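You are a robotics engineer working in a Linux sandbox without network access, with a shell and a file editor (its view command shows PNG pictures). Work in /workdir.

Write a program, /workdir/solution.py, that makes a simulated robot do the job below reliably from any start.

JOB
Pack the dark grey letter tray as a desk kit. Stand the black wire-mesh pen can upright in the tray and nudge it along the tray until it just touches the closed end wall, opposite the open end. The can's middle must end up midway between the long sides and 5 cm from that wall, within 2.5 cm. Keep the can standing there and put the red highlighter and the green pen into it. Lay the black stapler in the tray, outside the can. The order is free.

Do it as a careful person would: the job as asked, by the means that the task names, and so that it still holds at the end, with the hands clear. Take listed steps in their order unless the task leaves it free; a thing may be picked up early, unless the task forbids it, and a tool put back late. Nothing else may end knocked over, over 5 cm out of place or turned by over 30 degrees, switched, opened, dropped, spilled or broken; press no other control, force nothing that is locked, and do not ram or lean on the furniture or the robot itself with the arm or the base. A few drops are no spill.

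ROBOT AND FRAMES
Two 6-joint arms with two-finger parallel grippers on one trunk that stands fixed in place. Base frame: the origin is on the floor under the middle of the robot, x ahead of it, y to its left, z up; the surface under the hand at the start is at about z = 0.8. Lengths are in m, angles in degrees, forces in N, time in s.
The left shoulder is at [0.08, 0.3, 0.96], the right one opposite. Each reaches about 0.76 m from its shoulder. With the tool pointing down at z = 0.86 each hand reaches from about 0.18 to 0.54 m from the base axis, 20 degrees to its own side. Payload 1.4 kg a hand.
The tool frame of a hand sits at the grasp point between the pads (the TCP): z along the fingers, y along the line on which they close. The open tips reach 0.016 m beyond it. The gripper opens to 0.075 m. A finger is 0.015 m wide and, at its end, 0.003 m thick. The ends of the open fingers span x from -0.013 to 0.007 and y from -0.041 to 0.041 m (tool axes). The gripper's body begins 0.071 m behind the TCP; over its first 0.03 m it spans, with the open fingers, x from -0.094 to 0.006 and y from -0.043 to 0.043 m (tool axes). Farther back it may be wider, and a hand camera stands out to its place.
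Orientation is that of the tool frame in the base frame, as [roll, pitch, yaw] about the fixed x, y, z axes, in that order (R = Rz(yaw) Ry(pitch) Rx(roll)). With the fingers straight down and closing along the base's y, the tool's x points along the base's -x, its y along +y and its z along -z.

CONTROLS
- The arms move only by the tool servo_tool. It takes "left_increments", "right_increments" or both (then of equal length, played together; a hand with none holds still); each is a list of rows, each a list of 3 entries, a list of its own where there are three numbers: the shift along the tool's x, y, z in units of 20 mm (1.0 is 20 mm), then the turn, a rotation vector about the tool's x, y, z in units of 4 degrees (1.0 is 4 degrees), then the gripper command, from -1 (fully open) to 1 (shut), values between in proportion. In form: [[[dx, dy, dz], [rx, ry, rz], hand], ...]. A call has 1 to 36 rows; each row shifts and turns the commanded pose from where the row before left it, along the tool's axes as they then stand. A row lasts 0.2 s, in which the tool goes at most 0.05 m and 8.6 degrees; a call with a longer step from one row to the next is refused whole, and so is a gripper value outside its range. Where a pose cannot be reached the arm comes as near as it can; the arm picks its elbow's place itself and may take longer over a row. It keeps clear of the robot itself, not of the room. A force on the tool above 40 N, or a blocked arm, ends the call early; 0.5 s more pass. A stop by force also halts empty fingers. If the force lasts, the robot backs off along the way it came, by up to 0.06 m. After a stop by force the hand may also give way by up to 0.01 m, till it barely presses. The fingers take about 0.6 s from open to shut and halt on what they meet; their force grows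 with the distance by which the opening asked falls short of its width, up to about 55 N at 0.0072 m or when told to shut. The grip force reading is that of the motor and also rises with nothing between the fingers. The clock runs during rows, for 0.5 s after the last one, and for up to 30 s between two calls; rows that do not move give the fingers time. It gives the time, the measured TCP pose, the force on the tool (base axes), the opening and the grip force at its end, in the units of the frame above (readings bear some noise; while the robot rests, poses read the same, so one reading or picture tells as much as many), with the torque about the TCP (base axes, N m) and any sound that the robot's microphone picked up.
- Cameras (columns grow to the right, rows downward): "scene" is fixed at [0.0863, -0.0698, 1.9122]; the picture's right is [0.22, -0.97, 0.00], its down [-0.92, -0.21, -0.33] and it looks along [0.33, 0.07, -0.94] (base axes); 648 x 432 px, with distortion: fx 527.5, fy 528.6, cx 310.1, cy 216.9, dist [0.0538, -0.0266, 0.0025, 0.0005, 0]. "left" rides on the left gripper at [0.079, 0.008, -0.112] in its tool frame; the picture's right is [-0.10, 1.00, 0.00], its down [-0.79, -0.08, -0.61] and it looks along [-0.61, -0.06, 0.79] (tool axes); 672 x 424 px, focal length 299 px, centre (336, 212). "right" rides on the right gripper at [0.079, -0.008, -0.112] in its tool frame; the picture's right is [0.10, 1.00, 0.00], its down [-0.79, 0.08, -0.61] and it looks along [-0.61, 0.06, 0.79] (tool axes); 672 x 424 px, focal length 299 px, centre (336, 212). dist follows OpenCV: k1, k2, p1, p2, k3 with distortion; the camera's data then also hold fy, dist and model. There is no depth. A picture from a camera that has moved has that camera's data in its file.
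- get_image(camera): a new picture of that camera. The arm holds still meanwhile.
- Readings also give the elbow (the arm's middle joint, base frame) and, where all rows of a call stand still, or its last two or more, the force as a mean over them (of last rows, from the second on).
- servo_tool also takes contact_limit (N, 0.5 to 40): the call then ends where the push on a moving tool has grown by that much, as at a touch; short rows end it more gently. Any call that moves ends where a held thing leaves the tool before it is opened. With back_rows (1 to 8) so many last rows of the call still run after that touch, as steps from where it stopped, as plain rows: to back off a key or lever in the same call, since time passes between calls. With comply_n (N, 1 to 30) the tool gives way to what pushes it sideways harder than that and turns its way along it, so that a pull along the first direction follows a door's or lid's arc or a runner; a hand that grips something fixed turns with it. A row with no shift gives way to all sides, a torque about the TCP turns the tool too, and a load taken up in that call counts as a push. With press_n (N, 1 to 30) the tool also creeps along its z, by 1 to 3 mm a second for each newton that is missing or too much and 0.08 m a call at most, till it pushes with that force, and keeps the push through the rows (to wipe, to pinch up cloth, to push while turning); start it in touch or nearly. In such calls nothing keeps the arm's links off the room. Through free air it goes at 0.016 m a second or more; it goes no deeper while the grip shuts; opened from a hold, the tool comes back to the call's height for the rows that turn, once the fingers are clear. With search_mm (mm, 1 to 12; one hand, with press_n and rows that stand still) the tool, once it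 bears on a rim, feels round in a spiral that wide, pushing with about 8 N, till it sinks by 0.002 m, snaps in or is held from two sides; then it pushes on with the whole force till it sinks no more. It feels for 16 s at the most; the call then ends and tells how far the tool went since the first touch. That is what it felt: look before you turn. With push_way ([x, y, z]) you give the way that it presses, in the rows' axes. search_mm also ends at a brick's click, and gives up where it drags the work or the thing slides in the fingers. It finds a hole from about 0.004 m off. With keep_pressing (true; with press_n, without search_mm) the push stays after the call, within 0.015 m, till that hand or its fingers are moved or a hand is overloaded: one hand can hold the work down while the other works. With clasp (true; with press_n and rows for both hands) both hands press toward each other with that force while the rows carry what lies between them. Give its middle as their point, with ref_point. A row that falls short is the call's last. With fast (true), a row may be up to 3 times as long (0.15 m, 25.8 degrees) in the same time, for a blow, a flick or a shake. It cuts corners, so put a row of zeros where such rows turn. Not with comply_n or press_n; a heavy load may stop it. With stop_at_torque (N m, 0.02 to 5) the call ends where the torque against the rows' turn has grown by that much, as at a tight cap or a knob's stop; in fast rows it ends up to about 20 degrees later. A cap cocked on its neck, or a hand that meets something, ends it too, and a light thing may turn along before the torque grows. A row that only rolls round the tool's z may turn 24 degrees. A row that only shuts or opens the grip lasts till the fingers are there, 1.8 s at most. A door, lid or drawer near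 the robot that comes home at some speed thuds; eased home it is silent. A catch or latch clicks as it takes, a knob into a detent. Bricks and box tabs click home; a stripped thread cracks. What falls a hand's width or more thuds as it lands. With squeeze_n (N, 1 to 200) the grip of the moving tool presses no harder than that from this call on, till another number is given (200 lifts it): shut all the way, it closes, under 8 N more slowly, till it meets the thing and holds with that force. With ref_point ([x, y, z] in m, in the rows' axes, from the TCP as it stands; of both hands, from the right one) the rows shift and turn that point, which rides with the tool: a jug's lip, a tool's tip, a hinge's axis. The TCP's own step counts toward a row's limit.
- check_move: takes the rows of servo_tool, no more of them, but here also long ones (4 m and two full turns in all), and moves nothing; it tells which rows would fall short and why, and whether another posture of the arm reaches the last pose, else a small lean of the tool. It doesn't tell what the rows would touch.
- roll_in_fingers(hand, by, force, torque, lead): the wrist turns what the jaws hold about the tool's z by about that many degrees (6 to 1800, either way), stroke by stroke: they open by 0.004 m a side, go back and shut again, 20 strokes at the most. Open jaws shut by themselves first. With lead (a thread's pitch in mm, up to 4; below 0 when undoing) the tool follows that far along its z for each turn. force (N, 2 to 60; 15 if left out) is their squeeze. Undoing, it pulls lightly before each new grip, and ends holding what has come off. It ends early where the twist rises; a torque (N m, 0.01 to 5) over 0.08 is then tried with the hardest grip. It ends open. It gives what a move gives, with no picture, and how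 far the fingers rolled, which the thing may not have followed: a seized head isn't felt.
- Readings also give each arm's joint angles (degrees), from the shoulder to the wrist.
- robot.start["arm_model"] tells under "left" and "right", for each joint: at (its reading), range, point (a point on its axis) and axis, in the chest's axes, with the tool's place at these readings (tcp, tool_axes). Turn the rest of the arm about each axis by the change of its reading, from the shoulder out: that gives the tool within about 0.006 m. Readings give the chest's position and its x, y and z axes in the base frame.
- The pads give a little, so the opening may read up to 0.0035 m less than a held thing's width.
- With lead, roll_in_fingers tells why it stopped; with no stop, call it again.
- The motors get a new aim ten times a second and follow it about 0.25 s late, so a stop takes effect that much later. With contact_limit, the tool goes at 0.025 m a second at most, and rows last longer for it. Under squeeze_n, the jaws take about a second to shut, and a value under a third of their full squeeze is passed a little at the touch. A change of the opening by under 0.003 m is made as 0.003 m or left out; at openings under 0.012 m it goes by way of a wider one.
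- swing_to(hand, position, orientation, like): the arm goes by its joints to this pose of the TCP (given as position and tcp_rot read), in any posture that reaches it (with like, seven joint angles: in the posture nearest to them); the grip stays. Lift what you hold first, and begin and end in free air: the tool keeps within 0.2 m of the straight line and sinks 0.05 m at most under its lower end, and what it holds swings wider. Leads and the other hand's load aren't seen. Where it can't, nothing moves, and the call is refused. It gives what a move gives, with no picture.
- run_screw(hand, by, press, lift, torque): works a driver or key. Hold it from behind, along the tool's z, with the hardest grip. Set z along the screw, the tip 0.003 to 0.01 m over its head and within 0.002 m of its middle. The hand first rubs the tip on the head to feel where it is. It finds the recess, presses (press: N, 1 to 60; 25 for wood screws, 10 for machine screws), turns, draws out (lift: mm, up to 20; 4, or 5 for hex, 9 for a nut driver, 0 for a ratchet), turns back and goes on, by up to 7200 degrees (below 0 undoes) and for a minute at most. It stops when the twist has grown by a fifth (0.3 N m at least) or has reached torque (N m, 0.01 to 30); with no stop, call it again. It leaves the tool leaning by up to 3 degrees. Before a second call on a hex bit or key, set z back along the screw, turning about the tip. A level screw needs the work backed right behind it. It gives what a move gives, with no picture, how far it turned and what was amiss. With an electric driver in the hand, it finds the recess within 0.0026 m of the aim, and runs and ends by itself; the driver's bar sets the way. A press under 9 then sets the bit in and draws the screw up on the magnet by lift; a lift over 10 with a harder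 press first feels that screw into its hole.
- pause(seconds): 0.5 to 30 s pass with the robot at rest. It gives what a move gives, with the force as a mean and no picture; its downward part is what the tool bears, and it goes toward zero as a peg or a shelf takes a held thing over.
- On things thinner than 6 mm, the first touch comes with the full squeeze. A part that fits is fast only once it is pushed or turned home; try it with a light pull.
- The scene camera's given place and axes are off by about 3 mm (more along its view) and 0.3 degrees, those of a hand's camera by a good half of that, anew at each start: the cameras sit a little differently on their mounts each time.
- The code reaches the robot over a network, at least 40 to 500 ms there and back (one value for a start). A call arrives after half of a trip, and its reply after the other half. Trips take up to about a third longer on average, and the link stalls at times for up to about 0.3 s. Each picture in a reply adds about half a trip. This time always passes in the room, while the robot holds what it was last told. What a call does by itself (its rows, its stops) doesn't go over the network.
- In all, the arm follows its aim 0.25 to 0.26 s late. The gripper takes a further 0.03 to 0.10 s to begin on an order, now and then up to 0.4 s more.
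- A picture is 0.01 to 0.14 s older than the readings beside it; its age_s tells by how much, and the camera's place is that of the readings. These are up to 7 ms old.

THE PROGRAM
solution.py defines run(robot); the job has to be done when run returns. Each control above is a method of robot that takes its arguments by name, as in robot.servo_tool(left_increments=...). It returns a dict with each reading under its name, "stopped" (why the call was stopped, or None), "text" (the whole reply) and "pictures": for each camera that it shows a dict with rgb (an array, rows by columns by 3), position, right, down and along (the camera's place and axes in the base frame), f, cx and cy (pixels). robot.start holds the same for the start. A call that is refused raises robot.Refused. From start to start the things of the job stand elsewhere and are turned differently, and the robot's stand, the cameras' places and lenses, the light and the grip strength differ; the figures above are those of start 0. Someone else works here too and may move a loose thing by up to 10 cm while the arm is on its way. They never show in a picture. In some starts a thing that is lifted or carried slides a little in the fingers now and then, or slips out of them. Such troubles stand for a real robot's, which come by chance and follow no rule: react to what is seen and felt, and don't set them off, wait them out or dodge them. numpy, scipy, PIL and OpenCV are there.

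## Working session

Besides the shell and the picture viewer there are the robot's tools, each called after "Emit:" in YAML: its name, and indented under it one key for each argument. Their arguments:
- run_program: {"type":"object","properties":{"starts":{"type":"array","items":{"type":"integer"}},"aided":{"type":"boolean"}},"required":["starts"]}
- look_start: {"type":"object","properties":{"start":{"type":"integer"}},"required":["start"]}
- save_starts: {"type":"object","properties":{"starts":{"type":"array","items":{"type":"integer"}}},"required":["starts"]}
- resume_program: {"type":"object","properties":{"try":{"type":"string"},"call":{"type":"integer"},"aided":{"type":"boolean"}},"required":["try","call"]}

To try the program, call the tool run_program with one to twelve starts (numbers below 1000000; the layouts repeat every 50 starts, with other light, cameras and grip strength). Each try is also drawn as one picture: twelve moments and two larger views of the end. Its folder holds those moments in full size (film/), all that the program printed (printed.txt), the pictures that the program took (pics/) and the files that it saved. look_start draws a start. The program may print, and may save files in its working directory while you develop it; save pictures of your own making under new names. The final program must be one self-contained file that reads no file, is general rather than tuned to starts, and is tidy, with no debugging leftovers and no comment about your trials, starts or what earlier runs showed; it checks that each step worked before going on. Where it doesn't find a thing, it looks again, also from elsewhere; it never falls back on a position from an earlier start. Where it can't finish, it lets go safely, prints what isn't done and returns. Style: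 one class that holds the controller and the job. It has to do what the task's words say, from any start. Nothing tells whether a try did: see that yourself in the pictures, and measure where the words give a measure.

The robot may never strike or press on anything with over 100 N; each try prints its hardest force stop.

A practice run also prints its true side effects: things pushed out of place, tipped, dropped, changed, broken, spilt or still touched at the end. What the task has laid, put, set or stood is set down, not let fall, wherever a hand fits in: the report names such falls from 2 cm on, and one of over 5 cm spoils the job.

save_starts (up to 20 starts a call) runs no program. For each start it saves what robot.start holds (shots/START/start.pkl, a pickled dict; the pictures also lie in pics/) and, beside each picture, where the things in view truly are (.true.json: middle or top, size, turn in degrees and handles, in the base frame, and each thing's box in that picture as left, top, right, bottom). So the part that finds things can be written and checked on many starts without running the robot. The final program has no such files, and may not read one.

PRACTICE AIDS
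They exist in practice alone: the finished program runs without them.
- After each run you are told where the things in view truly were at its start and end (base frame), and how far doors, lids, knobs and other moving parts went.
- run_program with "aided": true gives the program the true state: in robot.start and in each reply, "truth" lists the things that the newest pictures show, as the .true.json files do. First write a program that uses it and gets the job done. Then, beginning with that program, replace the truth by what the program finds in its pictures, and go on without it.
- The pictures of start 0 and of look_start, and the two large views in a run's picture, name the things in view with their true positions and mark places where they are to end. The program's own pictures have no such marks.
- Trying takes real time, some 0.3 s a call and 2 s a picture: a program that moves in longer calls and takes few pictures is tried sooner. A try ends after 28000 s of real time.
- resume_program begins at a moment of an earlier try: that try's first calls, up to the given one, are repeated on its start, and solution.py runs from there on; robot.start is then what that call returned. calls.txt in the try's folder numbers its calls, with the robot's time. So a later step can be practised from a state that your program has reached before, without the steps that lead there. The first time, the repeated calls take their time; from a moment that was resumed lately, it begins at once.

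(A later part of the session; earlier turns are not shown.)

```bash
cd /workdir && cat src/c_vision.py
```

```text
    # ------------------------------------------------------------------ pictures

    @staticmethod
    def make_outlines():
        """Each thing's outline as probes: a cross-section, the edge's direction, the thickness behind it, a colour."""
        def section(x, radius, height):
            return circle(radius, x, 20)[:, [2, 0, 1]] + [0, 0, height]

        def rod(first, last, count, radius, colour):
            return [(section(x, radius, radius), [way, 0, 0], radius, colour)
                    for x in np.linspace(first, last, count) for way in (-1, 1)]

        def ends(first, last, radius, height, colour):
            return [(section(x, radius, height), [0, way, 0], 0.02, colour) for x, way in ((first, -1), (last, 1))] * 3

        length, width = TRAY_OUTSIDE - 0.001
        walls = ([(x, side * width, -side, 0) for side in (-1, 1) for x in np.linspace(-0.15, 0.15, 12)]
                 + [(length, y, 0, 1) for y in np.linspace(-0.105, 0.105, 10)] + [(-length, y, 0, -1) for y in (-0.108, 0.108)])
        tray = [([[x, y, TRAY_HEIGHT], point], [a, b, 0], 0.05, DARK) for x, y, a, b in walls
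                for point in ([x, y, TRAY_HEIGHT], [x - 0.006 * b, y + 0.006 * a, 0])]
        tray += [([[0.006 - length, y, 0], [0.005 - length, y, 0.02]], [0, -1, 0], 0.05, DARK) for y in np.linspace(-0.075, 0.075, 18)]
        can = []
        for x, y, _ in circle(1, 0, 24):
            rim = [[r * x, r * y, z] for r in (0.037, CAN_RADIUS) for z in (0.092, CAN_HEIGHT)]
            base = [[r * x, r * y, z] for r in (-CAN_RADIUS, CAN_RADIUS) for z in (0, 0.007)]
            can += [(rim, [-y, x, 0], 0.002, BLACK), (rim, [y, -x, 0], 0.002, BLACK), (base, [-y, x, 0], 0.02, BLACK)]
        stapler = []
        for x in np.linspace(-0.06, 0.06, 12):
            top, half = 0.0578 - 0.125 * x - 1.36 * x ** 2, 0.018 - 0.36 * x ** 2
            cut = ((0.0195, 0.002), (half, top - 0.011), (half - 0.0025, top - 0.007), (0.004, top))
            stapler += [([[x, side * y, z] for side in (-1, 1) for y, z in cut], [way, 0, 0], 0.019, BLACK) for way in (-1, 1)]
        for way, cut in ((-1, ((0.0755, 0.002), (0.07, 0.047), (0.0646, 0.055))), (1, ((0.075, 0.002), (0.073, 0.032), (0.067, 0.042)))):
            stapler += [(np.resize([[way * x, y, z] for x, z in cut], (8, 3)), [0, way, 0], 0.03, BLACK)
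                        for y in (-0.008, -0.003, 0.003, 0.008)]
        highlighter = (rod(-0.046, 0.01, 9, 0.0078, RED) + rod(0.023, 0.054, 5, 0.0083, RED)
                       + ends(-0.054, 0.06, 0.0056, 0.008, RED) + ends(0.018, 0.0145, 0, 0.015, RED))
        pen = (rod(-0.052, -0.019, 6, 0.0045, GREEN) + rod(-0.006, 0.018, 5, 0.0048, GREEN) + rod(0.029, 0.05, 4, 0.005, BLACK)
               + ends(-0.06, 0.022, 0.0035, 0.005, GREEN))
        probes = dict(tray=tray, can=can, stapler=stapler, highlighter=highlighter, pen=pen)
        return {name: Record(**dict(zip(('points', 'along', 'depth', 'colour'), map(np.array, zip(*rows)))))
                for name, rows in probes.items()}

    def white(self, camera):
        """The colour that the pale table top has in a camera."""
        rgb = self.robot.start['pictures'][camera]['rgb'].reshape(-1, 3).astype(np.float32)
        pale = rgb[np.ptp(rgb, axis=1) <= 0.2 * rgb.mean(1)]
        return np.median(pale[pale.mean(1) >= np.percentile(pale.mean(1), 60)], 0)

    def look(self, arm=None):
        """A view from the scene camera or from a hand: its true pose, three colour maps and what the robot hides."""
        camera = arm.name if arm else 'scene'
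        picture = self.robot.get_image(camera=camera)['pictures'][camera]
        rgb, focal, centre = picture['rgb'].astype(np.float32), picture['f'], (picture['cx'], picture['cy'])
        if 'dist' in picture:
            lens, ideal = [np.array([[focal, 0, centre[0]], [0, fy, centre[1]], [0, 0, 1]]) for fy in (picture.get('fy', focal), focal)]
            maps = cv2.initUndistortRectifyMap(lens, np.array(picture['dist'], float), None, ideal, rgb.shape[1::-1], cv2.CV_32FC1)
            rgb = cv2.remap(rgb, *maps, cv2.INTER_CUBIC, borderMode=cv2.BORDER_REPLICATE).clip(0, 255)
        rgb = cv2.GaussianBlur(rgb, (0, 0), 0.6) / self.white(camera)
        red, green, blue = np.moveaxis(rgb + 0.03, 2, 0)
        given = shift(picture['position'])
        given[:3, :3] = np.transpose([picture['right'], picture['down'], picture['along']])
        light = np.minimum(rgb.mean(2), 0.8) + 0.03
        bluish = np.clip((cv2.GaussianBlur(2 * blue / (red + green), (0, 0), 0.8) - 1.025) / 0.07, 0, 1)
        view = Record(close=bool(arm), focal=focal, centre=np.array(centre), pose=given, blurred={}, maps=np.array([
            light, light + (0.83 - light) * bluish, np.minimum(np.maximum(green, blue) / red, 0.95),
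            np.minimum(np.maximum(red, blue) / green, 0.97) ** 2], np.float32))
        if arm:
            view.angles, view.mount = self.measure(arm) - arm.offset, inv(self.read_tool(arm)) @ given
            view.pose = self.camera_pose(arm, view, arm.offset)
        view.hidden = self.robot_mask(view)
        return view

    def camera_pose(self, arm, view, offset):
        return self.forward(arm, view.angles + offset) @ view.mount

    @staticmethod
    def project(view, points, camera=None):
        """Pixels of points; those behind the camera land far outside the picture."""
        points = np.asarray(points, float)
        local = apply(inv(view.pose if camera is None else camera), points.reshape(-1, 3)).reshape(points.shape)
        return local[..., :2] / np.maximum(local[..., 2:], 1e-3) * view.focal + view.centre

    def paint(self, view, mask, centres, radius):
        """Marks the hull of some balls in a mask."""
        around = circle(radius, 0, 8) @ view.pose[:3, :3].T
        centres = centres[apply(inv(view.pose), centres)[:, 2] > 0.02]
        if len(centres):
            pixels = self.project(view, centres[:, None] + around).reshape(-1, 2)
            cv2.fillConvexPoly(mask, cv2.convexHull(pixels.clip(-9000, 9000).astype(np.int32)), 1)

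    def robot_mask(self, view):
        mask = np.zeros(view.maps.shape[1:], np.uint8)
        for arm in self.arms:
            angles = self.measure(arm)
            tool = self.forward(arm, angles)
            own = norm(spot(view.pose) - spot(tool)) < 0.16
            parts = self.arm_parts(arm, angles)[:1 if own else None]
            fingers = apply(tool, self.finger_points(self.reading[arm.name + '_opening'], 8))
            for centres, radius in parts + [(finger, 0) for finger in np.split(fingers, 2)]:
                self.paint(view, mask, centres, radius + (0.004 if own else 0.012))
            if arm.load:
                centres, radius = self.balls(arm.load.name)
                self.paint(view, mask, apply(tool @ inv(arm.load.grasp), centres), radius + 0.006)
        return mask

    # ------------------------------------------------------------------ finding things

    @staticmethod
    def trace(view, outline, frames, cameras=None):
        """For things at the frames: each probe's pixel, its outward normal, its depth and its outermost point."""
        local = (inv(view.pose if cameras is None else cameras) @ frames).astype(np.float32)
        points = apply(local, outline.points.reshape(-1, 3).astype(np.float32)).reshape((-1,) + outline.points.shape)
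        depth = np.maximum(points[..., 2], 0.01)
        x, y = points[..., 0] / depth, points[..., 1] / depth
        along = outline.along.astype(np.float32) @ np.swapaxes(local[:, :3, :3], 1, 2)
        normal = np.stack([y[..., 0] * along[..., 2] - along[..., 1], along[..., 0] - x[..., 0] * along[..., 2]], -1)
        normal /= norm(normal, axis=-1, keepdims=True) + 1e-6
        outermost = (x * normal[..., :1] + y * normal[..., 1:]).argmax(-1)[..., None]
        pixels = np.concatenate([np.take_along_axis(axis, outermost, -1) for axis in (x, y)], -1)
        return pixels * view.focal + view.centre, normal, depth[..., 0], outline.points[np.arange(x.shape[1]), outermost[..., 0]]

    @staticmethod
    def sample(view, pixels, colour, blur=0):
        """Map values at pixels; not a number where the robot hides them or the picture ends."""
        if blur not in view.blurred:
            maps = np.array([cv2.GaussianBlur(layer, (0, 0), blur) if blur else layer for layer in view.maps])
            maps[:, view.hidden > 0] = maps[:, 0] = maps[:, -1] = np.nan
            view.blurred[blur] = maps.reshape(-1, maps.shape[2])
        rows = view.maps.shape[1]
        x, y = pixels[..., 0].clip(-9, 9000), pixels[..., 1].clip(0, rows - 1) + colour * rows
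        return cv2.remap(view.blurred[blur], x.astype(np.float32), y.astype(np.float32), cv2.INTER_LINEAR, borderValue=np.nan)

    def screened(self, view, name, points):
        """Which points of a thing the tray's walls or the can hide from the camera."""
        line = spot(view.pose) - points
        hidden = np.zeros(points.shape[:-1], bool)
        resting = self.resting()

        def up_to(height):
            return line * np.clip((TABLE + height - points[..., 2:]) / np.maximum(line[..., 2:], 1e-3), 0, 1)

        if name != 'tray' and 'tray' in resting:
            start, end = [apply(inv(resting['tray']), point)[..., :2] for point in (points, points + up_to(TRAY_HEIGHT))]
            inside = (np.abs(start) < TRAY_OUTSIDE).all(-1)
            hidden = (inside != (np.abs(end) < TRAY_OUTSIDE).all(-1)) & ~(inside & (end[..., 0] < -TRAY_OUTSIDE[0]))
        if name != 'can' and 'can' in resting and upright(resting['can']):
            middle, way = (spot(resting['can']) - points)[..., :2], up_to(CAN_HEIGHT)[..., :2]
            share = np.clip((middle * way).sum(-1) / ((way * way).sum(-1) + 1e-9), 0, 1)
            hidden |= norm(middle - share[..., None] * way, axis=-1) < CAN_RADIUS
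        return hidden

    def match(self, view, name, frames, gap, cameras=None):
        """How well the thing's outline fits at each frame (0 to 1), looking `gap` pixels to both sides, and the share seen."""
        outline = self.outlines[name]
        pixels, normal, depth, points = self.trace(view, outline, frames, cameras)
        blur = round(gap / 3, 1) if gap > 2 else 0
        inward = np.minimum(gap, outline.depth * view.focal / depth)[..., None]
        outer = self.sample(view, pixels + gap * normal, outline.colour, blur)
        inner = self.sample(view, pixels - inward * normal, outline.colour, blur)
        contrast = np.clip(1.5 * (outer - inner) / np.maximum(outer, inner), -0.3, 1)
        seen = np.isfinite(contrast) & ~self.screened(view, name, apply(frames, points))
        return np.where(seen, contrast, 0.2).mean(1), seen.mean(1)

    def judge(self, view, name, frame, gap):
        """A fit: its frame, how well all of the outline and the part in view fit, and whether that will do."""
        (whole,), (seen,) = self.match(view, name, frame[None], gap)
        score = (whole - 0.2 * (1 - seen)) / max(seen, 0.01)
        return Record(frame=frame, whole=whole, score=score, seen=seen, sure=score > LOOKS[name].sure and seen > 0.12)

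    def climb(self, score, spread, gaps, count=120, rounds=5):
        """Maximises score(changes, gap) over changes of about `spread`, from coarse gaps to fine ones."""
        best, scatter = np.zeros(len(spread)), np.diag(np.square(spread))
        for gap in np.repeat(gaps, rounds):
            tries = self.random.multivariate_normal(best, scatter, count, method='eigh')
            tries[0] = best
            elite = tries[np.argsort(-score(tries, gap))[:count // 6]]
            scatter = 0.3 * scatter + 0.7 * (elite - best).T @ (elite - best) / len(elite)
            best = np.average(elite, 0, np.arange(len(elite), 0, -1))
        return best

    def refine(self, view, name, frame, reach, turn, pull=0.002):
        """The best fit within about `reach` and `turn` of a frame."""
        scale = view.focal / norm(spot(frame) - spot(view.pose))
        fine = max(1.5, 0.0015 * scale)
        spread = np.array([reach, reach, 1e-6, 1e-6 if name == 'can' and upright(frame) else turn])

        def score(changes, gap):
            return self.match(view, name, displaced(frame, changes), gap)[0] - pull * ((changes / spread) ** 2).sum(1)

        best = self.climb(score, spread, np.geomspace(max(fine, 0.9 * reach * scale), fine, 3))
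        return self.judge(view, name, displaced(frame, best), fine)

    def search(self, view, name, middle=WORKPLACE, reach=0.5, fallen=False):
        """The best few fits of a thing around a place. A wide search skips the places that lack its colour."""
        look = FALLEN_CAN if fallen else LOOKS[name]
        steps = np.arange(-reach, reach, look.step)
        cells = np.stack(np.meshgrid(middle[0] + steps, middle[1] + steps, [TABLE], indexing='ij'), -1)[:, :, 0]
        cells[..., 2] += TRAY_FLOOR * (name != 'tray') * self.in_tray(cells)
        value = self.sample(view, self.project(view, cells + [0, 0, look.height]), look.colour)
        kernel = cv2.getStructuringElement(cv2.MORPH_ELLIPSE, (2 * int(look.core / look.step) + 1,) * 2)
        likely = cv2.filter2D((value < look.level).astype(np.float32), -1, kernel / kernel.sum()) > look.fill
        cells = cells[(likely | (reach <= NEAR)) & (cells[..., 0] > 0.18)]
        if not len(cells):
            return []
        index, yaw = grid(np.arange(len(cells)), np.arange(0., 360, look.turn))
        frames = pose(*cells[index].T, yaw) @ (pose(-CAN_HEIGHT / 2, 0, CAN_RADIUS, pitch=90) if fallen else np.eye(4))
        gap = max(2, 0.9 * look.step * view.focal / norm(spot(frames).mean(0) - spot(view.pose)))
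        score = np.concatenate([self.match(view, name, part, gap)[0] for part in np.array_split(frames, len(frames) // 2000 + 1)])
        fits = []
        while len(fits) < 5 and score.max() > -1:
            best = frames[score.argmax()]
            fits.append(self.refine(view, name, best, look.step, look.turn / 2, 0))
            for seen in (best, fits[-1].frame):
                alike = (frames[:, :3, :3] * seen[:3, :3]).sum((1, 2)) > 2.6
                score[alike & (norm(spot(frames) - spot(seen), axis=1) < 0.03)] = -1
        return sorted(fits, key=lambda fit: -fit.whole)

    def find_in_can(self, view, name):
        """The fit of a pen that stands in the can, scored by the share of its coloured part that shows, or None."""
        length, width, _ = SIZES[name]
        radius = (CAN_BORE - width / 2) * self.random.uniform(0, 1, (2, 4000)) ** 0.3
        turn = self.random.uniform(0, 2 * np.pi, (2, 4000))
        foot, rim = np.stack([radius * np.cos(turn), radius * np.sin(turn), 0 * turn + [[CAN_FLOOR], [CAN_HEIGHT]]], -1)
        axis = (rim - foot) / norm(rim - foot, axis=1, keepdims=True)
        along = axis * self.random.choice([-1, 1], (4000, 1))
        frames = (self.things['can'] @ shift(foot + length / 2 * axis)
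                  @ pose(yaw=bearing(along), pitch=-np.degrees(np.arcsin(along[:, 2]))) @ pose(z=-width / 2))
        points = np.linspace([-0.055, 0, width / 2], [0.055 if name == 'highlighter' else 0.02, 0, width / 2], 20)
        value = self.sample(view, self.project(view, apply(frames, points)), LOOKS[name].colour)
        score = np.clip(np.nan_to_num(LOOKS[name].level + 0.15 - value) / 0.25, 0, 1).mean(1)
        return Record(frame=frames[score.argmax()], score=score.max()) if score.max() > 0.3 else None

    def find_resting(self, view, name, middle, reach):
        """The best fit of a thing on the table or in the tray, the nearer to where it was the better, or None."""
        known = self.things.get(name)
        origin, leash = (WORKPLACE, 0.35) if known is None else (spot(known), 0.12)

        def away(fit):
            return norm((spot(fit.frame) - origin)[:2])

        def worth(fit):
            doubted = not view.close and any(name == other and norm(spot(fit.frame) - place) < 0.012 for other, place in self.ruled_out)
            turned = name == 'tray' and known is not None and fit.frame[:3, 0] @ known[:3, 0] < 0.5
            if doubted or turned or fit.seen < 0.3:
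                return 0
            return min(fit.score, fit.whole + 0.15) + 0.06 * (away(fit) < 0.01) - 1.5 * max(away(fit) - leash, 0)

        fits = self.search(view, name, middle, reach)
        if known is not None:
            fits += self.search(view, name, origin, NEAR) + [self.refine(view, name, known, 0.005, 3)]
            best = max(fits, key=worth)
            if name == 'can' and not (away(best) < 0.01 and worth(best) > LOOKS[name].found + 0.06):
                fits += self.search(view, name, middle, min(reach, 0.35), fallen=True)
        best = max(fits, key=worth, default=None)
        return best if best and worth(best) > LOOKS[name].found else None

    def locate(self, view, name, middle=WORKPLACE, reach=0.5):
        """Looks for a thing in a view and notes its place. Returns whether it was found."""
        inside = None
        if name in PENS and 'can' in self.done:
            inside = self.find_in_can(view, name) if view.close else None
            view = Record(**{**vars(view), 'blurred': {}, 'hidden': view.hidden.copy()})
            hull = np.vstack([circle(CAN_RADIUS, 0, 12), circle(0.06, 0.135, 12)])
            self.paint(view, view.hidden, apply(self.things['can'], hull), 0.004)
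        fit = self.find_resting(view, name, middle, reach) or inside
        if not fit:
            return False
        if name == 'tray':
            for other, frame in self.things.items():
                if other != name and self.in_tray(spot(frame)):
                    self.things[other] = fit.frame @ inv(self.things[name]) @ frame
        self.things[name] = fit.frame
        if fit is inside:
            self.done.add(name)
        elif name in PENS:
            self.done.discard(name)
        return True

    def map_clutter(self, view):
        """Notes how far each table cell is from anything dark or coloured that is not one of the job's things."""
        ours = np.zeros_like(view.hidden)
        for name, frame in self.things.items():
            corners = np.stack(grid([-1, 1], [-1, 1], [0, 1]), -1) * [*TRAY_OUTSIDE, TRAY_HEIGHT]
            centres, radius = (corners, 0) if name == 'tray' else self.balls(name)
            self.paint(view, ours, apply(frame, centres), radius + 0.012)
        cells = np.stack(np.meshgrid(np.arange(120) / 100, np.arange(-70, 70) / 100, [TABLE + 0.01], indexing='ij'), -1)[:, :, 0]
        pixels = self.project(view, cells)
        dark, red, green = [self.sample(view, pixels, colour) for colour in (DARK, RED, GREEN)]
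        other = ~((dark > 0.5) & (red > 0.8) & (green > 0.75)) & (cells[..., 0] > self.front - 0.03)
        other &= cv2.remap(ours, *np.moveaxis(pixels, -1, 0).astype(np.float32), cv2.INTER_NEAREST) == 0
        other = cv2.morphologyEx(other.astype(np.uint8), cv2.MORPH_OPEN, np.ones((2, 2), np.uint8))
        self.clutter = cv2.distanceTransform(1 - other, cv2.DIST_L2, 5) / 100

    def from_clutter(self, points):
        """The level distance of points from the clutter."""
        cell = np.clip(np.round(points[..., :2] * 100).astype(int) + [0, 70], 0, np.subtract(self.clutter.shape, 1))
        return self.clutter[cell[..., 0], cell[..., 1]] - 0.005

    # ------------------------------------------------------------------ hand cameras

    def viewpoint(self, arm, points, near=None):
        """A free posture, close to `near`, from which the hand camera has a good view of the points."""
        view, middle = self.look(arm), np.mean(points, 0)
        leash = 40
        if near is None:
            near, leash = np.array([bearing(middle - arm.root), 25, 70, 45, 0, 0]), 150
        spread = np.outer(self.random.choice([0.25, 0.5, 1, 2], 8000), [8, 14, 18, 22, 14, 20])
        angles = np.vstack([near, self.random.normal(near, spread)]).clip(LOWEST, HIGHEST)
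        tools = self.forward(arm, angles)
        local = apply(inv(tools @ view.mount), points)
        view.hidden = cv2.dilate(np.pad(view.hidden[1:-1, 1:-1], 1, constant_values=1), np.ones((31, 31)))
        pixels = local[..., :2] / np.maximum(local[..., 2:], 1e-3) * view.focal + view.centre
        shown = np.isfinite(self.sample(view, pixels, DARK)).mean(1)
        line = spot(tools @ view.mount) - middle
        distance = norm(line, axis=1)
        steepness = line[:, 2] / distance
        cost = norm((angles - near) * POSTURE_WEIGHTS, axis=1) / leash + distance / 0.3
        cost += 4 * np.maximum(0.55 - steepness, 0) - steepness - 4 * shown
        if arm.load and arm.load.name not in PENS:
            cost += 3 * norm(tools[:, 2, :3] - tools[0, 2, :3], axis=1)
        high = spot(tools)[:, 2] > min(spot(tools[0])[2] - 0.001, TABLE + 0.14)
        good = np.flatnonzero(high & (self.leeway(arm, tools) > 2) & (shown > 0.1))
        good = good[np.argsort(cost[good])[:1000]]
        gap = self.clearance(arm, angles[good])
        if not np.any(gap > 0.02):
            raise RuntimeError('the %s hand has no place to look from' % arm.name)
        return angles[good[np.argmin(cost[good] + 40 * np.maximum(0.04 - gap, 0) + 100 * (gap <= 0.02))]]

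    def show(self, arm, name, near=None):
        """Shows a thing to the hand camera and sights it. Returns the view."""
        points = self.outlines[name].points[::4, 1]
        self.travel(arm, self.viewpoint(arm, apply(self.things[name], points), near))
        return self.sight(arm, name)

    def find_edges(self, view, name, frame):
        """The outline's points that lie near a clear edge, their normals and where along these the edge is."""
        outline = self.outlines[name]
        pixels, normal, _, points = [part[0] for part in self.trace(view, outline, frame[None])]
        steps = np.arange(-5, 5.1, 0.5)
        profile = self.sample(view, pixels[:, None] + steps[:, None] * normal[:, None], outline.colour[:, None])
        rise = profile[:, 4:] - profile[:, :-4]
        good = np.isfinite(rise).all(1) & (np.nan_to_num(rise).max(1) > 0.1) & ~self.screened(view, name, apply(frame, points))
        weight = np.maximum(rise[good] - 0.6 * rise[good].max(1, keepdims=True), 0)
        return points[good], normal[good], (pixels * normal).sum(1)[good] + weight @ steps[2:-2] / weight.sum(1)

    def misses(self, view, edges, frame, camera=None):
        """How far a thing at a frame misses the edges found, with far misses counting less."""
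        points, normal, found = edges
        miss = (self.project(view, apply(frame, points), camera) * normal).sum(1) - found
        return miss / (1 + (miss / 2) ** 2) ** 0.35 / 2.5

    def sight(self, arm, target):
        """Corrects the arm's offsets and the things' places by a hand's view. Returns the view with each thing's fit.

        The offsets drift with the posture, so the doubt about them grows on the way from one sighting to the next.
        """
        view = self.look(arm)
        away = 0 if arm.sighted is None else norm((view.angles - arm.sighted) * POSTURE_WEIGHTS)
        root = np.linalg.cholesky(arm.doubt + np.diag(OFFSET_DRIFT ** 2) * min(0.1 + away / 50, 2))
        frames = {name: frame for name, frame in self.resting().items() if self.match(view, name, frame[None], 2)[1] > 0.1}

        def camera(scaled):
            return self.camera_pose(arm, view, arm.offset + scaled @ root.T)

        def score(scaled, gap):
            cameras = camera(scaled)
            return sum(self.match(view, name, frame[None], gap, cameras)[0] * (1 if name in (target, 'tray') else 0.4)
                       for name, frame in frames.items()) - 0.004 * (scaled ** 2).sum(1)

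        tries = np.array([self.climb(score, np.full(6, size), gaps, 200, 5)
                          for size, gaps in ((1.5, (24, 12, 6, 3)), (1, (16, 8, 4, 2.5)), (0.7, (8, 5, 3, 2.5)))])
        scaled = tries[score(tries, 3).argmax()]
        view.pose = camera(scaled)
        view.fits = {name: self.refine(view, name, frame, 0.002, 1, 0.01) for name, frame in frames.items()}
        edges = {name: self.find_edges(view, name, fit.frame) for name, fit in view.fits.items() if fit.sure}
        if sum(len(points) for points, _, _ in edges.values()) < 12:
            view.pose = camera(np.zeros(6))
            return view

        def places(values):
            return {name: displaced(frames[name], change * [0.002, 0.002, 0.0007, 0.3 if name == 'tray' else 1.5])
                    for name, change in zip(edges, values[6:].reshape(-1, 4))}

        def errors(values):
            eye = camera(values[:6])
            return np.concatenate([values] + [self.misses(view, edges[name], frame, eye)
                                              for name, frame in places(values).items()])

        best = least_squares(errors, np.r_[scaled, np.zeros(4 * len(edges))], max_nfev=20)
        self.things.update(places(best.x))
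        arm.offset, arm.angles = arm.offset + root @ best.x[:6], arm.angles + root @ best.x[:6]
        arm.doubt, arm.sighted = root @ inv(best.jac.T @ best.jac)[:6, :6] @ root.T, view.angles
        view.pose = camera(np.zeros(6))
        return view

    def sight_load(self, arm):
        """Measures how the load sits in the fingers. Returns how far it has moved in them; raises if it isn't there."""
        load, arm.load = arm.load, None
        view = self.look(arm)
        arm.load = load
        tool = self.forward(arm, self.measure(arm))
        spread = np.array([0.004, 0.001, 0.003, 2, 7, 4 if load.name == 'can' else 1.5])

        def frames(scaled):
            return tool @ pose(*(scaled * spread).T) @ inv(load.grasp)

        def score(scaled, gap):
            return self.match(view, load.name, frames(scaled), gap)[0] - 0.004 * (scaled ** 2).sum(1)

        tries = np.array([self.climb(score, np.ones(6), gaps, 200) for gaps in ((30, 14, 7, 4), (14, 8, 5, 4))])
        scaled = tries[score(tries, 4).argmax()]
        if not self.judge(view, load.name, frames(scaled), 4).sure:
            raise RuntimeError('the %s is not seen in the fingers' % load.name)
        edges = self.find_edges(view, load.name, frames(scaled))
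        scaled = least_squares(lambda values: np.r_[values, 5 * self.misses(view, edges, frames(values))], scaled).x
        points = self.balls(load.name)[0]
        moved = norm(apply(frames(scaled), points) - apply(frames(np.zeros(6)), points), axis=1).max()
        if moved < HANDLING[load.name].slide:
            return 0
        load.grasp = inv(frames(scaled)) @ tool
        return moved

    def resting(self):
        """The things that rest on the table or on the tray's floor."""
        away = [arm.load.name for arm in self.arms if arm.load] + [name for name in PENS if name in self.done]
        return {name: frame for name, frame in self.things.items() if name not in away}
```

```bash
cd /workdir && cat src/d_job.py
```

```text
    # ------------------------------------------------------------------ grasps and places

    def grasps(self, name):
        """Tool poses in the thing's frame, what each costs, and its cost if the thing is only set down again."""
        tip = DOWN @ pose(z=-FINGERTIP)
        if name == 'can':
            tilt, side = grid(np.arange(0, 73, 4.), [-1, 1])
            depth = np.interp(tilt, [0, 25, 45, 65, 72], [0.022, 0.025, 0.025, 0.018, 0.014])
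            ahead = np.interp(tilt, [0, 25, 45, 65, 72], [-0.01, 0, 0.013, 0.024, 0.027])
            cost = ((tilt - 25) / 35) ** 2
            return pose(ahead, side * 0.037, CAN_HEIGHT - depth, pitch=-tilt) @ tip, cost
        length, width, _ = SIZES[name]
        if name == 'stapler':
            heading, along, lean = grid([0, 180], [-0.04, -0.026, -0.012, 0, 0.015, 0.03], [-20, -10, 0, 10, 20, 30, 38, 44, 49, 53, 57])
            height = np.interp(lean, [30, 53], [0.026, 0.034])
            cost = ((along - 0.004) / 0.03) ** 2 + (lean / 55) ** 2
            return pose(yaw=heading) @ pose(along, 0, height, pitch=-lean) @ tip, cost
        heading, along, lean, aside = grid([0, 180], [length / 2 - 0.018, 0], [-24, -16, -8, 0, 12, 24, 36, 46], [-14, -7, 0, 7, 14])
        sine = np.abs(np.sin(np.radians([aside, lean])))
        depth = width / 2 - (width / 2 + 0.003) * sine[0] - 0.005 * sine[1]
        cost = (aside / (500 * width + 6)) ** 2 + (lean / 50) ** 2
        return pose(z=width / 2, yaw=heading, roll=aside) @ pose(along, 0, -depth, pitch=-lean) @ tip, cost

    def rate_stands(self, arm, name, frames, grasps, held):
        """Cost [grasp, frame] of taking or setting down a thing at the frames, the tool poses and the ways out."""
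        handling = HANDLING[name]
        spins = pose(yaw=np.arange(0, 360, 12 if name == 'can' else 360))[:, None, None]
        tools = frames @ spins @ grasps[:, None]
        ways = handling.lift * np.where(upright(frames)[:, None], [0, 0, 1], 0.6 * frames[:, :3, 2] + [0, 0, 0.2])
        width, touch = handling.release if held else handling.opening, ('table', 'floor', name)
        cost = self.rate(arm, tools, width, touch, name if held else None, grasps[:, None], ways)
        if not upright(frames).all():
            cost += self.rate(arm, tools, width, (name,)) / 4 + self.rate(arm, shift(ways) @ tools, width, (name,)) / 4
        best = cost.argmin(0)[None]
        return (np.take_along_axis(cost, best, 0)[0], np.take_along_axis(tools, best[..., None, None], 0)[0],
                np.broadcast_to(ways, cost.shape[1:] + (3,)))

    def free_side(self, arm):
        """Where in the can a pen goes: away from the other pen or, if it is the first, away from the hand."""
        can, sides = spot(self.things['can']), circle(0.011, 0, 24)
        taken = [apply(self.things[name], self.balls(name)[0]) for name in PENS if name in self.done] or [arm.root[None]]
        return sides[norm((can + sides[:, None] - taken[0])[..., :2], axis=-1).min(1).argmax()]

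    def rate_insertions(self, arm, name, grasps, count):
        """Cost [grasp, try] of holding a pen in the can with its tip on the bottom, the tool poses and the ways out."""
        length, width, _ = SIZES[name]
        can = spot(self.things['can'])
        ends = apply(inv(grasps), [[-length / 2, 0, width / 2], [length / 2, 0, width / 2]])
        tip = ends[np.arange(len(ends)), ends[..., 0].argmax(1)]
        down = (2 * tip - ends.sum(1)) / length
        upright = pose(pitch=-np.degrees(np.arctan2(down[:, 0], down[:, 2]))) @ DOWN @ shift(-(tip - 0.045 * down))
        turn, pitch, roll = np.random.default_rng(1).normal(0, [20, 10, 6], (count, 3)).T
        middle = can + self.free_side(arm) + [0, 0, CAN_FLOOR + 0.049]
        tools = pose(*middle, bearing(can - arm.root) + turn, pitch, roll) @ upright[:, None]
        ways = -(tools[..., :3, :3] @ down[:, None, :, None])[..., 0]
        cost = self.rate(arm, tools, HANDLING[name].release, ('pens', 'floor', 'table'), way=0.115 * ways)
        return cost + (np.degrees(np.arccos(ways[..., 2].clip(-1, 1))) / 18) ** 2, tools, 0.115 * ways

    def rate_can_goals(self, arm, grasps):
        """Rates standing the can in the tray; it may lean a little at first, as it settles by itself."""
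        places, costs = self.can_stands
        index, lean = grid(np.arange(len(places)), [0, -4, 4, -8, -12])
        x, y, z = apply(self.things['tray'], places)[index].T
        frames = pose(x, y, z + CAN_RADIUS * np.abs(np.sin(np.radians(lean))), np.degrees(np.arctan2(y - arm.root[1], x - arm.root[0])), lean)
        cost, tools, ways = self.rate_stands(arm, 'can', frames, grasps, True)
        return cost + costs[index] + (lean / 7) ** 2, tools, ways

    def rate_stapler_goals(self, arm, grasps, count):
        """Rates laying the stapler in the tray, narrowing in on the best places. One end may come down first."""
        centres, radius = self.balls('stapler')
        size = np.array([0.13, 0.085, 180, 14])
        settings, rated, results = self.random.uniform(-size, size, (12 * count, 4)) * [1, 1, 1, 0.5], [], []
        for spread in (0.3, 0.15, 0.08, 0.04, 0):
            x, y, yaw, lean = settings.T
            frames = pose(x, y, TRAY_FLOOR + SIZES['stapler'][0] / 2 * np.abs(np.sin(np.radians(lean))), yaw, lean)
            gap = self.distance(apply(self.things['tray'] @ pose(x, y, TRAY_FLOOR, yaw), centres), ('table', 'floor', 'stapler')).min(1) - radius
            keep = np.flatnonzero((np.abs(apply(frames, centres)[..., :2]) < TRAY_INSIDE).all((1, 2)) & (gap > 0.008))[:count]
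            cost, tools, ways = self.rate_stands(arm, 'stapler', self.things['tray'] @ frames[keep], grasps, True)
            results.append((cost + (np.maximum(1 - gap / 0.04, 0) ** 2 + (lean / 6) ** 2)[keep], tools, ways))
            rated += zip(results[-1][0].min(0), settings[keep])
            best = np.reshape([setting for _, setting in sorted(rated, key=lambda pair: pair[0])[:8]], (-1, 4))
            settings = self.random.normal(np.tile(best, (count, 1)), spread * size * [1, 1, 0.5, 3])
            settings[:, 3] = settings[:, 3].clip(-size[3], size[3])
        return [np.concatenate(part, 1) for part in zip(*results)]

    def rate_goals(self, arm, name, grasps):
        """Cost [grasp, try] of bringing a thing to where the job wants it, the tool poses and the ways out."""
        count = 40 if len(grasps) > 1 else 300
        if name in PENS:
            return self.rate_insertions(arm, name, grasps, count)
        return self.rate_can_goals(arm, grasps) if name == 'can' else self.rate_stapler_goals(arm, grasps, 2 * count)

    def free_stands(self, name, count):
        """Frames on bare table, among the job's things, where a thing can wait for a new grasp."""
        x, y, yaw = self.random.uniform([self.front, -0.25, 0], [0.62, 0.3, 360], (40 * count, 3)).T
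        frames = pose(x, y, TABLE, yaw)
        centres, radius = self.balls(name)
        points = apply(frames, centres)
        gap = self.distance(points, ('table', name)).min(1) - radius
        good = (gap > 0.03) & (points[..., 0].min(1) > self.front) & (self.from_clutter(points).min(1) > radius + 0.03)
        reach = np.max([norm((spot(frames) - arm.root)[:, :2], axis=1) for arm in self.arms], 0)
        order = np.argsort(reach + self.random.uniform(0, 0.12, len(reach)))
        return frames[order[good[order]][:count]]

    def plan(self, name):
        """The arm to take a thing, its grasps with their further costs, and a place to wait if one move won't do."""
        grasps, own = self.grasps(name)
        if name == 'can':
            self.can_stands = self.rate_can_stands()
        takes = [own + self.rate_stands(arm, name, self.things[name][None], grasps, False)[0][:, 0] for arm in self.arms]
        goals = [self.rate_goals(arm, name, grasps)[0].min(1, initial=np.inf) for arm in self.arms]
        totals = [(take + goal).min() for take, goal in zip(takes, goals)]
        side = int(np.argmin(totals))
        cost, plan = totals[side], Record(arm=self.arms[side], grasps=grasps, further=own + goals[side], stands=None)
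        if cost > 3:
            stands = self.free_stands(name, 30 if name == 'can' else 250)
            rates = [self.rate_stands(arm, name, stands, grasps, False)[0] for arm in self.arms]
            second = np.min([((own + goal)[:, None] + rate).min(0) for goal, rate in zip(goals, rates)], 0)
            for arm, take, rate in zip(self.arms, takes, rates):
                both = (take[:, None] + rate).min(0) + second + 1.5
                if both.min(initial=np.inf) < cost:
                    best = both.argmin()
                    cost, plan = both[best], Record(arm=arm, grasps=grasps, further=own + rate[:, best], stands=stands[[best]])
        if cost > 1.5 * UNFIT:
            raise RuntimeError('found no way to move the ' + name)
        plan.cost = cost
        return plan

    # ------------------------------------------------------------------ steps

    def confirm(self, arm, view, name):
        """Raises if a hand's view shows that a thing is not where it is believed to be."""
        fit = view.fits.get(name)
        if fit and fit.seen > 0.25 and not fit.sure:
            arm.doubt = arm.doubt + np.diag(OFFSET_SPREAD ** 2) / 4
            self.ruled_out.append((name, spot(self.things[name])))
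            raise RuntimeError('the %s hand does not see the %s where it was' % (arm.name, name))

    def approach(self, arm, name, tool, way):
        """Goes to the free end of the way to a tool pose at a thing, making sure that nothing has been moved.

        Returns a function that gives the run of poses down to the thing, wherever that is then believed to be.
        """
        tie = inv(self.things[name]) @ tool

        def run():
            return self.way_out(arm, self.things[name] @ tie, way)[::-1]

        self.confirm(arm, self.show(arm, name, self.inverse(arm, run()[0])), name)
        self.travel(arm, self.inverse(arm, run()[0]))
        view = self.look()
        for other, frame in self.resting().items():
            fit = self.refine(view, other, frame, 0.004, 2)
            if self.scores.get(other, 0) > LOOKS[other].found and fit.seen > 0.6 and fit.score < 0.5 * self.scores[other]:
                raise RuntimeError('the %s is no longer where it was' % other)
        return run

    def descend(self, arm, name, run, press):
        """Follows a run down, sighting the thing on the way, to `press` beyond its end. Returns how far it ends short."""
        self.slide(arm, run()[:7])
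        if name:
            self.confirm(arm, self.sight(arm, name), name)
        poses = run()
        self.slide(arm, poses[6:11], 0.008)
        self.slide(arm, poses[10:14], 0.008)
        self.slide(arm, pose(z=[0, -press / 2, -press]) @ poses[13:], 0.006, press > 0)
        way = spot(poses[-4]) - spot(poses[-1])
        return (spot(self.forward(arm, self.measure(arm))) - spot(poses[-1])) @ way / norm(way)

    def pick(self, name, plan):
        """Takes a thing and lifts it."""
        arm, handling = plan.arm, HANDLING[name]
        cost, tools, ways = self.rate_stands(arm, name, self.things[name][None], plan.grasps, False)
        best = np.argmin(cost[:, 0] + plan.further)
        self.jaws(arm, handling.opening)
        run = self.approach(arm, name, tools[best, 0], ways[best, 0])
        if self.descend(arm, name, run, 0.006 if name in PENS else 0) > 0.014:
            raise RuntimeError('the fingers met something on the way to the ' + name)
        opening = self.jaws(arm, 0, squeeze_n=handling.squeeze)
        low, high = (-1, 0.02) if name == 'can' else (SIZES[name][1] - 0.007, SIZES[name][1] + 0.007)
        if not low < opening < high:
            self.jaws(arm, handling.opening)
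            raise RuntimeError('the fingers missed the ' + name)
        arm.load = Record(name=name, grasp=plan.grasps[best], origin=self.things[name])
        self.withdraw(arm, [0, 0, handling.lift])
        self.sight_load(arm)

    def unload(self, arm):
        """Notes that the load has left the fingers where it is now."""
        frame = self.forward(arm, self.measure(arm)) @ inv(arm.load.grasp)
        middle = apply(frame, self.balls(arm.load.name)[0]).mean(0)
        self.things[arm.load.name] = pose(*middle[:2], TABLE, bearing(frame[:3, 0]))
        arm.load = None

    def choose_place(self, arm, stands):
        """The tool pose that sets the load down at its goal, or on the best of the stands, and the way out from it."""
        name, grasp = arm.load.name, arm.load.grasp[None]
        cost, tools, ways = self.rate_goals(arm, name, grasp) if stands is None else self.rate_stands(arm, name, stands, grasp, True)
        if cost.min(initial=np.inf) > UNFIT:
            raise RuntimeError('found no way to set the %s down' % name)
        best = np.argmin(cost[0] + norm(self.inverse(arm, tools[0]) - arm.angles, axis=1) / 200)
        return tools[0, best], ways[0, best]

    def put(self, arm, stands):
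        """Sets the load down at its goal, or on one of the stands, choosing anew if it has slid in the fingers."""
        anchor = 'can' if stands is None and arm.load.name in PENS else 'tray'
        for _ in range(3):
            tool, way = self.choose_place(arm, stands)
            run = self.approach(arm, anchor, tool, way)
            if self.sight_load(arm) < 0.008:
                break
        self.descend(arm, anchor, run, 0.004 if anchor == 'can' else 0.006)
        self.release(arm, way)

    def set_aside(self, arm):
        """Puts the load back where it was taken, or on bare table, without relying on the hand camera."""
        self.rise(arm)
        view = self.look()
        for name, frame in self.resting().items():
            if name == 'tray' or not self.in_tray(spot(frame)):
                self.locate(view, name)
        tool, way = self.choose_place(arm, np.concatenate([[arm.load.origin], self.free_stands(arm.load.name, 100)]))
        run = self.way_out(arm, tool, way)[::-1]
        self.travel(arm, self.inverse(arm, run[0]))
        self.descend(arm, None, lambda: run, 0.01)
        self.release(arm, way)

    def release(self, arm, way):
        name = arm.load.name
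        self.unload(arm)
        self.jaws(arm, HANDLING[name].release)
        self.withdraw(arm, way)

    def move(self, name):
        """Carries a thing to its goal, or to a place from where that can be done."""
        plan = self.plan(name)
        self.pick(name, plan)
        self.put(plan.arm, plan.stands)
        if plan.stands is None:
            self.done.add(name)

    def rate_pushers(self, arm, frame, length, settings):
        """Costs and poses of hands behind the can, in a frame under the can with x along the push.

        Each row of `settings` holds tilt, swing, roll, opening and height of the tips. A good hand meets
        the can at two places, which keeps it on course, and meets it low and squarely.
        """
        tilt, swing, roll, width, height = settings.T
        heading = bearing(spot(frame) - arm.root) - bearing(frame[:3, 0]) - swing / 3
        tools = pose(0, 0, height, heading, -tilt, swing) @ DOWN @ pose(z=-FINGERTIP, yaw=roll)
        cost = np.full(len(tools), np.inf)
        near = np.flatnonzero(self.leeway(arm, frame @ pose(x=-0.035) @ tools) > -8)
        ahead, aside, up = np.moveaxis(apply(tools[near], self.finger_points(width[near], 20)), -1, 0).astype(np.float32)

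        def contact(lateral, top=CAN_HEIGHT):
            """Where along the push the can's middle is when the hand meets it, and how high they meet."""
            chord = CAN_RADIUS ** 2 - (aside - np.reshape(lateral, (-1, 1)).astype(np.float32)) ** 2
            middle = np.where((chord > 0) & (up < top), ahead + np.sqrt(np.abs(chord)), -1)
            return middle.max(1), up[np.arange(len(up)), middle.argmax(1)]

        laterals = np.arange(-0.032, 0.033, 0.002)
        curve = np.array([contact(lateral)[0] for lateral in laterals])
        guide = np.minimum(curve[:-8], curve[8:]) - curve[4:-4]
        lateral, guide = laterals[4:-4][guide.argmax(0)], guide.max(0)
        middle, level = contact(lateral)
        ramp = (contact(lateral, CAN_HEIGHT + 0.005)[0] - contact(lateral, CAN_HEIGHT - 0.005)[0]) / 0.01
        missed = np.maximum(contact(lateral - 0.008, CAN_HEIGHT - 0.005)[0], -0.1), np.maximum(contact(lateral + 0.008, CAN_HEIGHT - 0.005)[0], -0.1)
        ramp = np.maximum(ramp, (middle - np.minimum(*missed)) / 0.005)
        good = (guide > 0.0006) & (guide < 0.006) & (ramp < 2.2) & (np.abs(middle) < 0.1)
        tools[near] = pose(-middle, -lateral) @ tools[near]
        near = near[good]
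        cost[near] = (0.6 * ramp ** 2 + (level / 0.09) ** 2 + np.maximum(1 - guide / 0.0025, 0) ** 2)[good]
        cost[near] += self.rate(arm, frame @ pose(x=-RUN_UP) @ tools[near], width[near], ('can', 'pens', 'table')) / 2
        cost[near] += self.rate(arm, frame @ pose(x=length) @ tools[near], width[near], ('can', 'pens', 'table'))
        return cost, tools

    def push_end(self):
        return spot(self.things['tray'] @ pose(CAN_AT_WALL + OVERSHOOT, 0, TRAY_FLOOR))

    def plan_push(self, start):
        """The best hand to push a can from `start` to the closed end: cost, arm, its first pose, opening and way."""
        end = self.push_end()
        frame, length = pose(*start[:2], end[2], bearing(end - start)), norm((end - start)[:2])
        low, high = np.array([[0, -55, -112, 0.025, 0.03], [85, 55, 112, 0.06, CAN_HEIGHT - 0.008]])
        believed, self.things['can'] = self.things['can'], frame
        options = []
        for arm in self.arms:
            settings = self.random.uniform(low, high, (4000, 5))
            for spread in (0.1, 0.05, 0.025, 0):
                cost, tools = self.rate_pushers(arm, frame, length, settings)
                best = np.argsort(cost)[:12]
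                options.append(Record(cost=cost[best[0]], arm=arm, tool=frame @ tools[best[0]],
                                      width=settings[best[0], 3], way=frame[:3, 0]))
                settings = np.clip(self.random.normal(np.tile(settings[best], (30, 1)), spread * (high - low)), low, high)
        self.things['can'] = believed
        return min(options, key=lambda option: option.cost)

    def rate_can_stands(self):
        """Places in the tray from which the can may be nudged home, and the cost of each nudge."""
        places, costs = [], []
        for slant, length in ((0, 0.068), (0, 0.05), (30, 0.068), (-30, 0.068), (52, 0.072), (-52, 0.072)):
            places.append(spot(pose(CAN_AT_WALL, 0, TRAY_FLOOR, slant) @ pose(-length)))
            push = self.plan_push(apply(self.things['tray'], places[-1])[0])
            costs.append(min(push.cost, UNFIT) + (slant / 35) ** 2 + 0.5 * (length < 0.06))
        return np.array(places), np.array(costs) - min(costs)

    def nudge(self):
        """Pushes the standing can along the tray until it meets the closed end."""
        push = self.plan_push(spot(self.things['can']))
        if push.cost > UNFIT:
            self.done.discard('can')
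            raise RuntimeError('found no way to nudge the can from where it stands')
        arm, lift = push.arm, [0, 0, TABLE + CAN_HEIGHT + 0.06 - spot(push.tool)[2]]
        self.jaws(arm, push.width)
        run = self.approach(arm, 'can', shift(-RUN_UP * push.way) @ push.tool, lift)
        if self.descend(arm, 'can', run, 0) > 0.014:
            raise RuntimeError('the fingers met something beside the can')
        self.confirm(arm, self.sight(arm, 'can'), 'can')
        way = (self.push_end() - spot(self.things['can'])) * [1, 1, 0]
        poses = shift(np.linspace(0, way + RUN_UP * push.way, 16)) @ run()[-1]
        self.slide(arm, poses[:4], 0.005)
        self.slide(arm, poses[3:12], 0.005)
        self.slide(arm, poses[11:], 0.003, True)
        self.things['can'] = shift(way - OVERSHOOT * push.way) @ self.things['can']
        self.withdraw(arm, -0.012 * push.way)
        self.withdraw(arm, lift)
        self.done.add('nudge')
```

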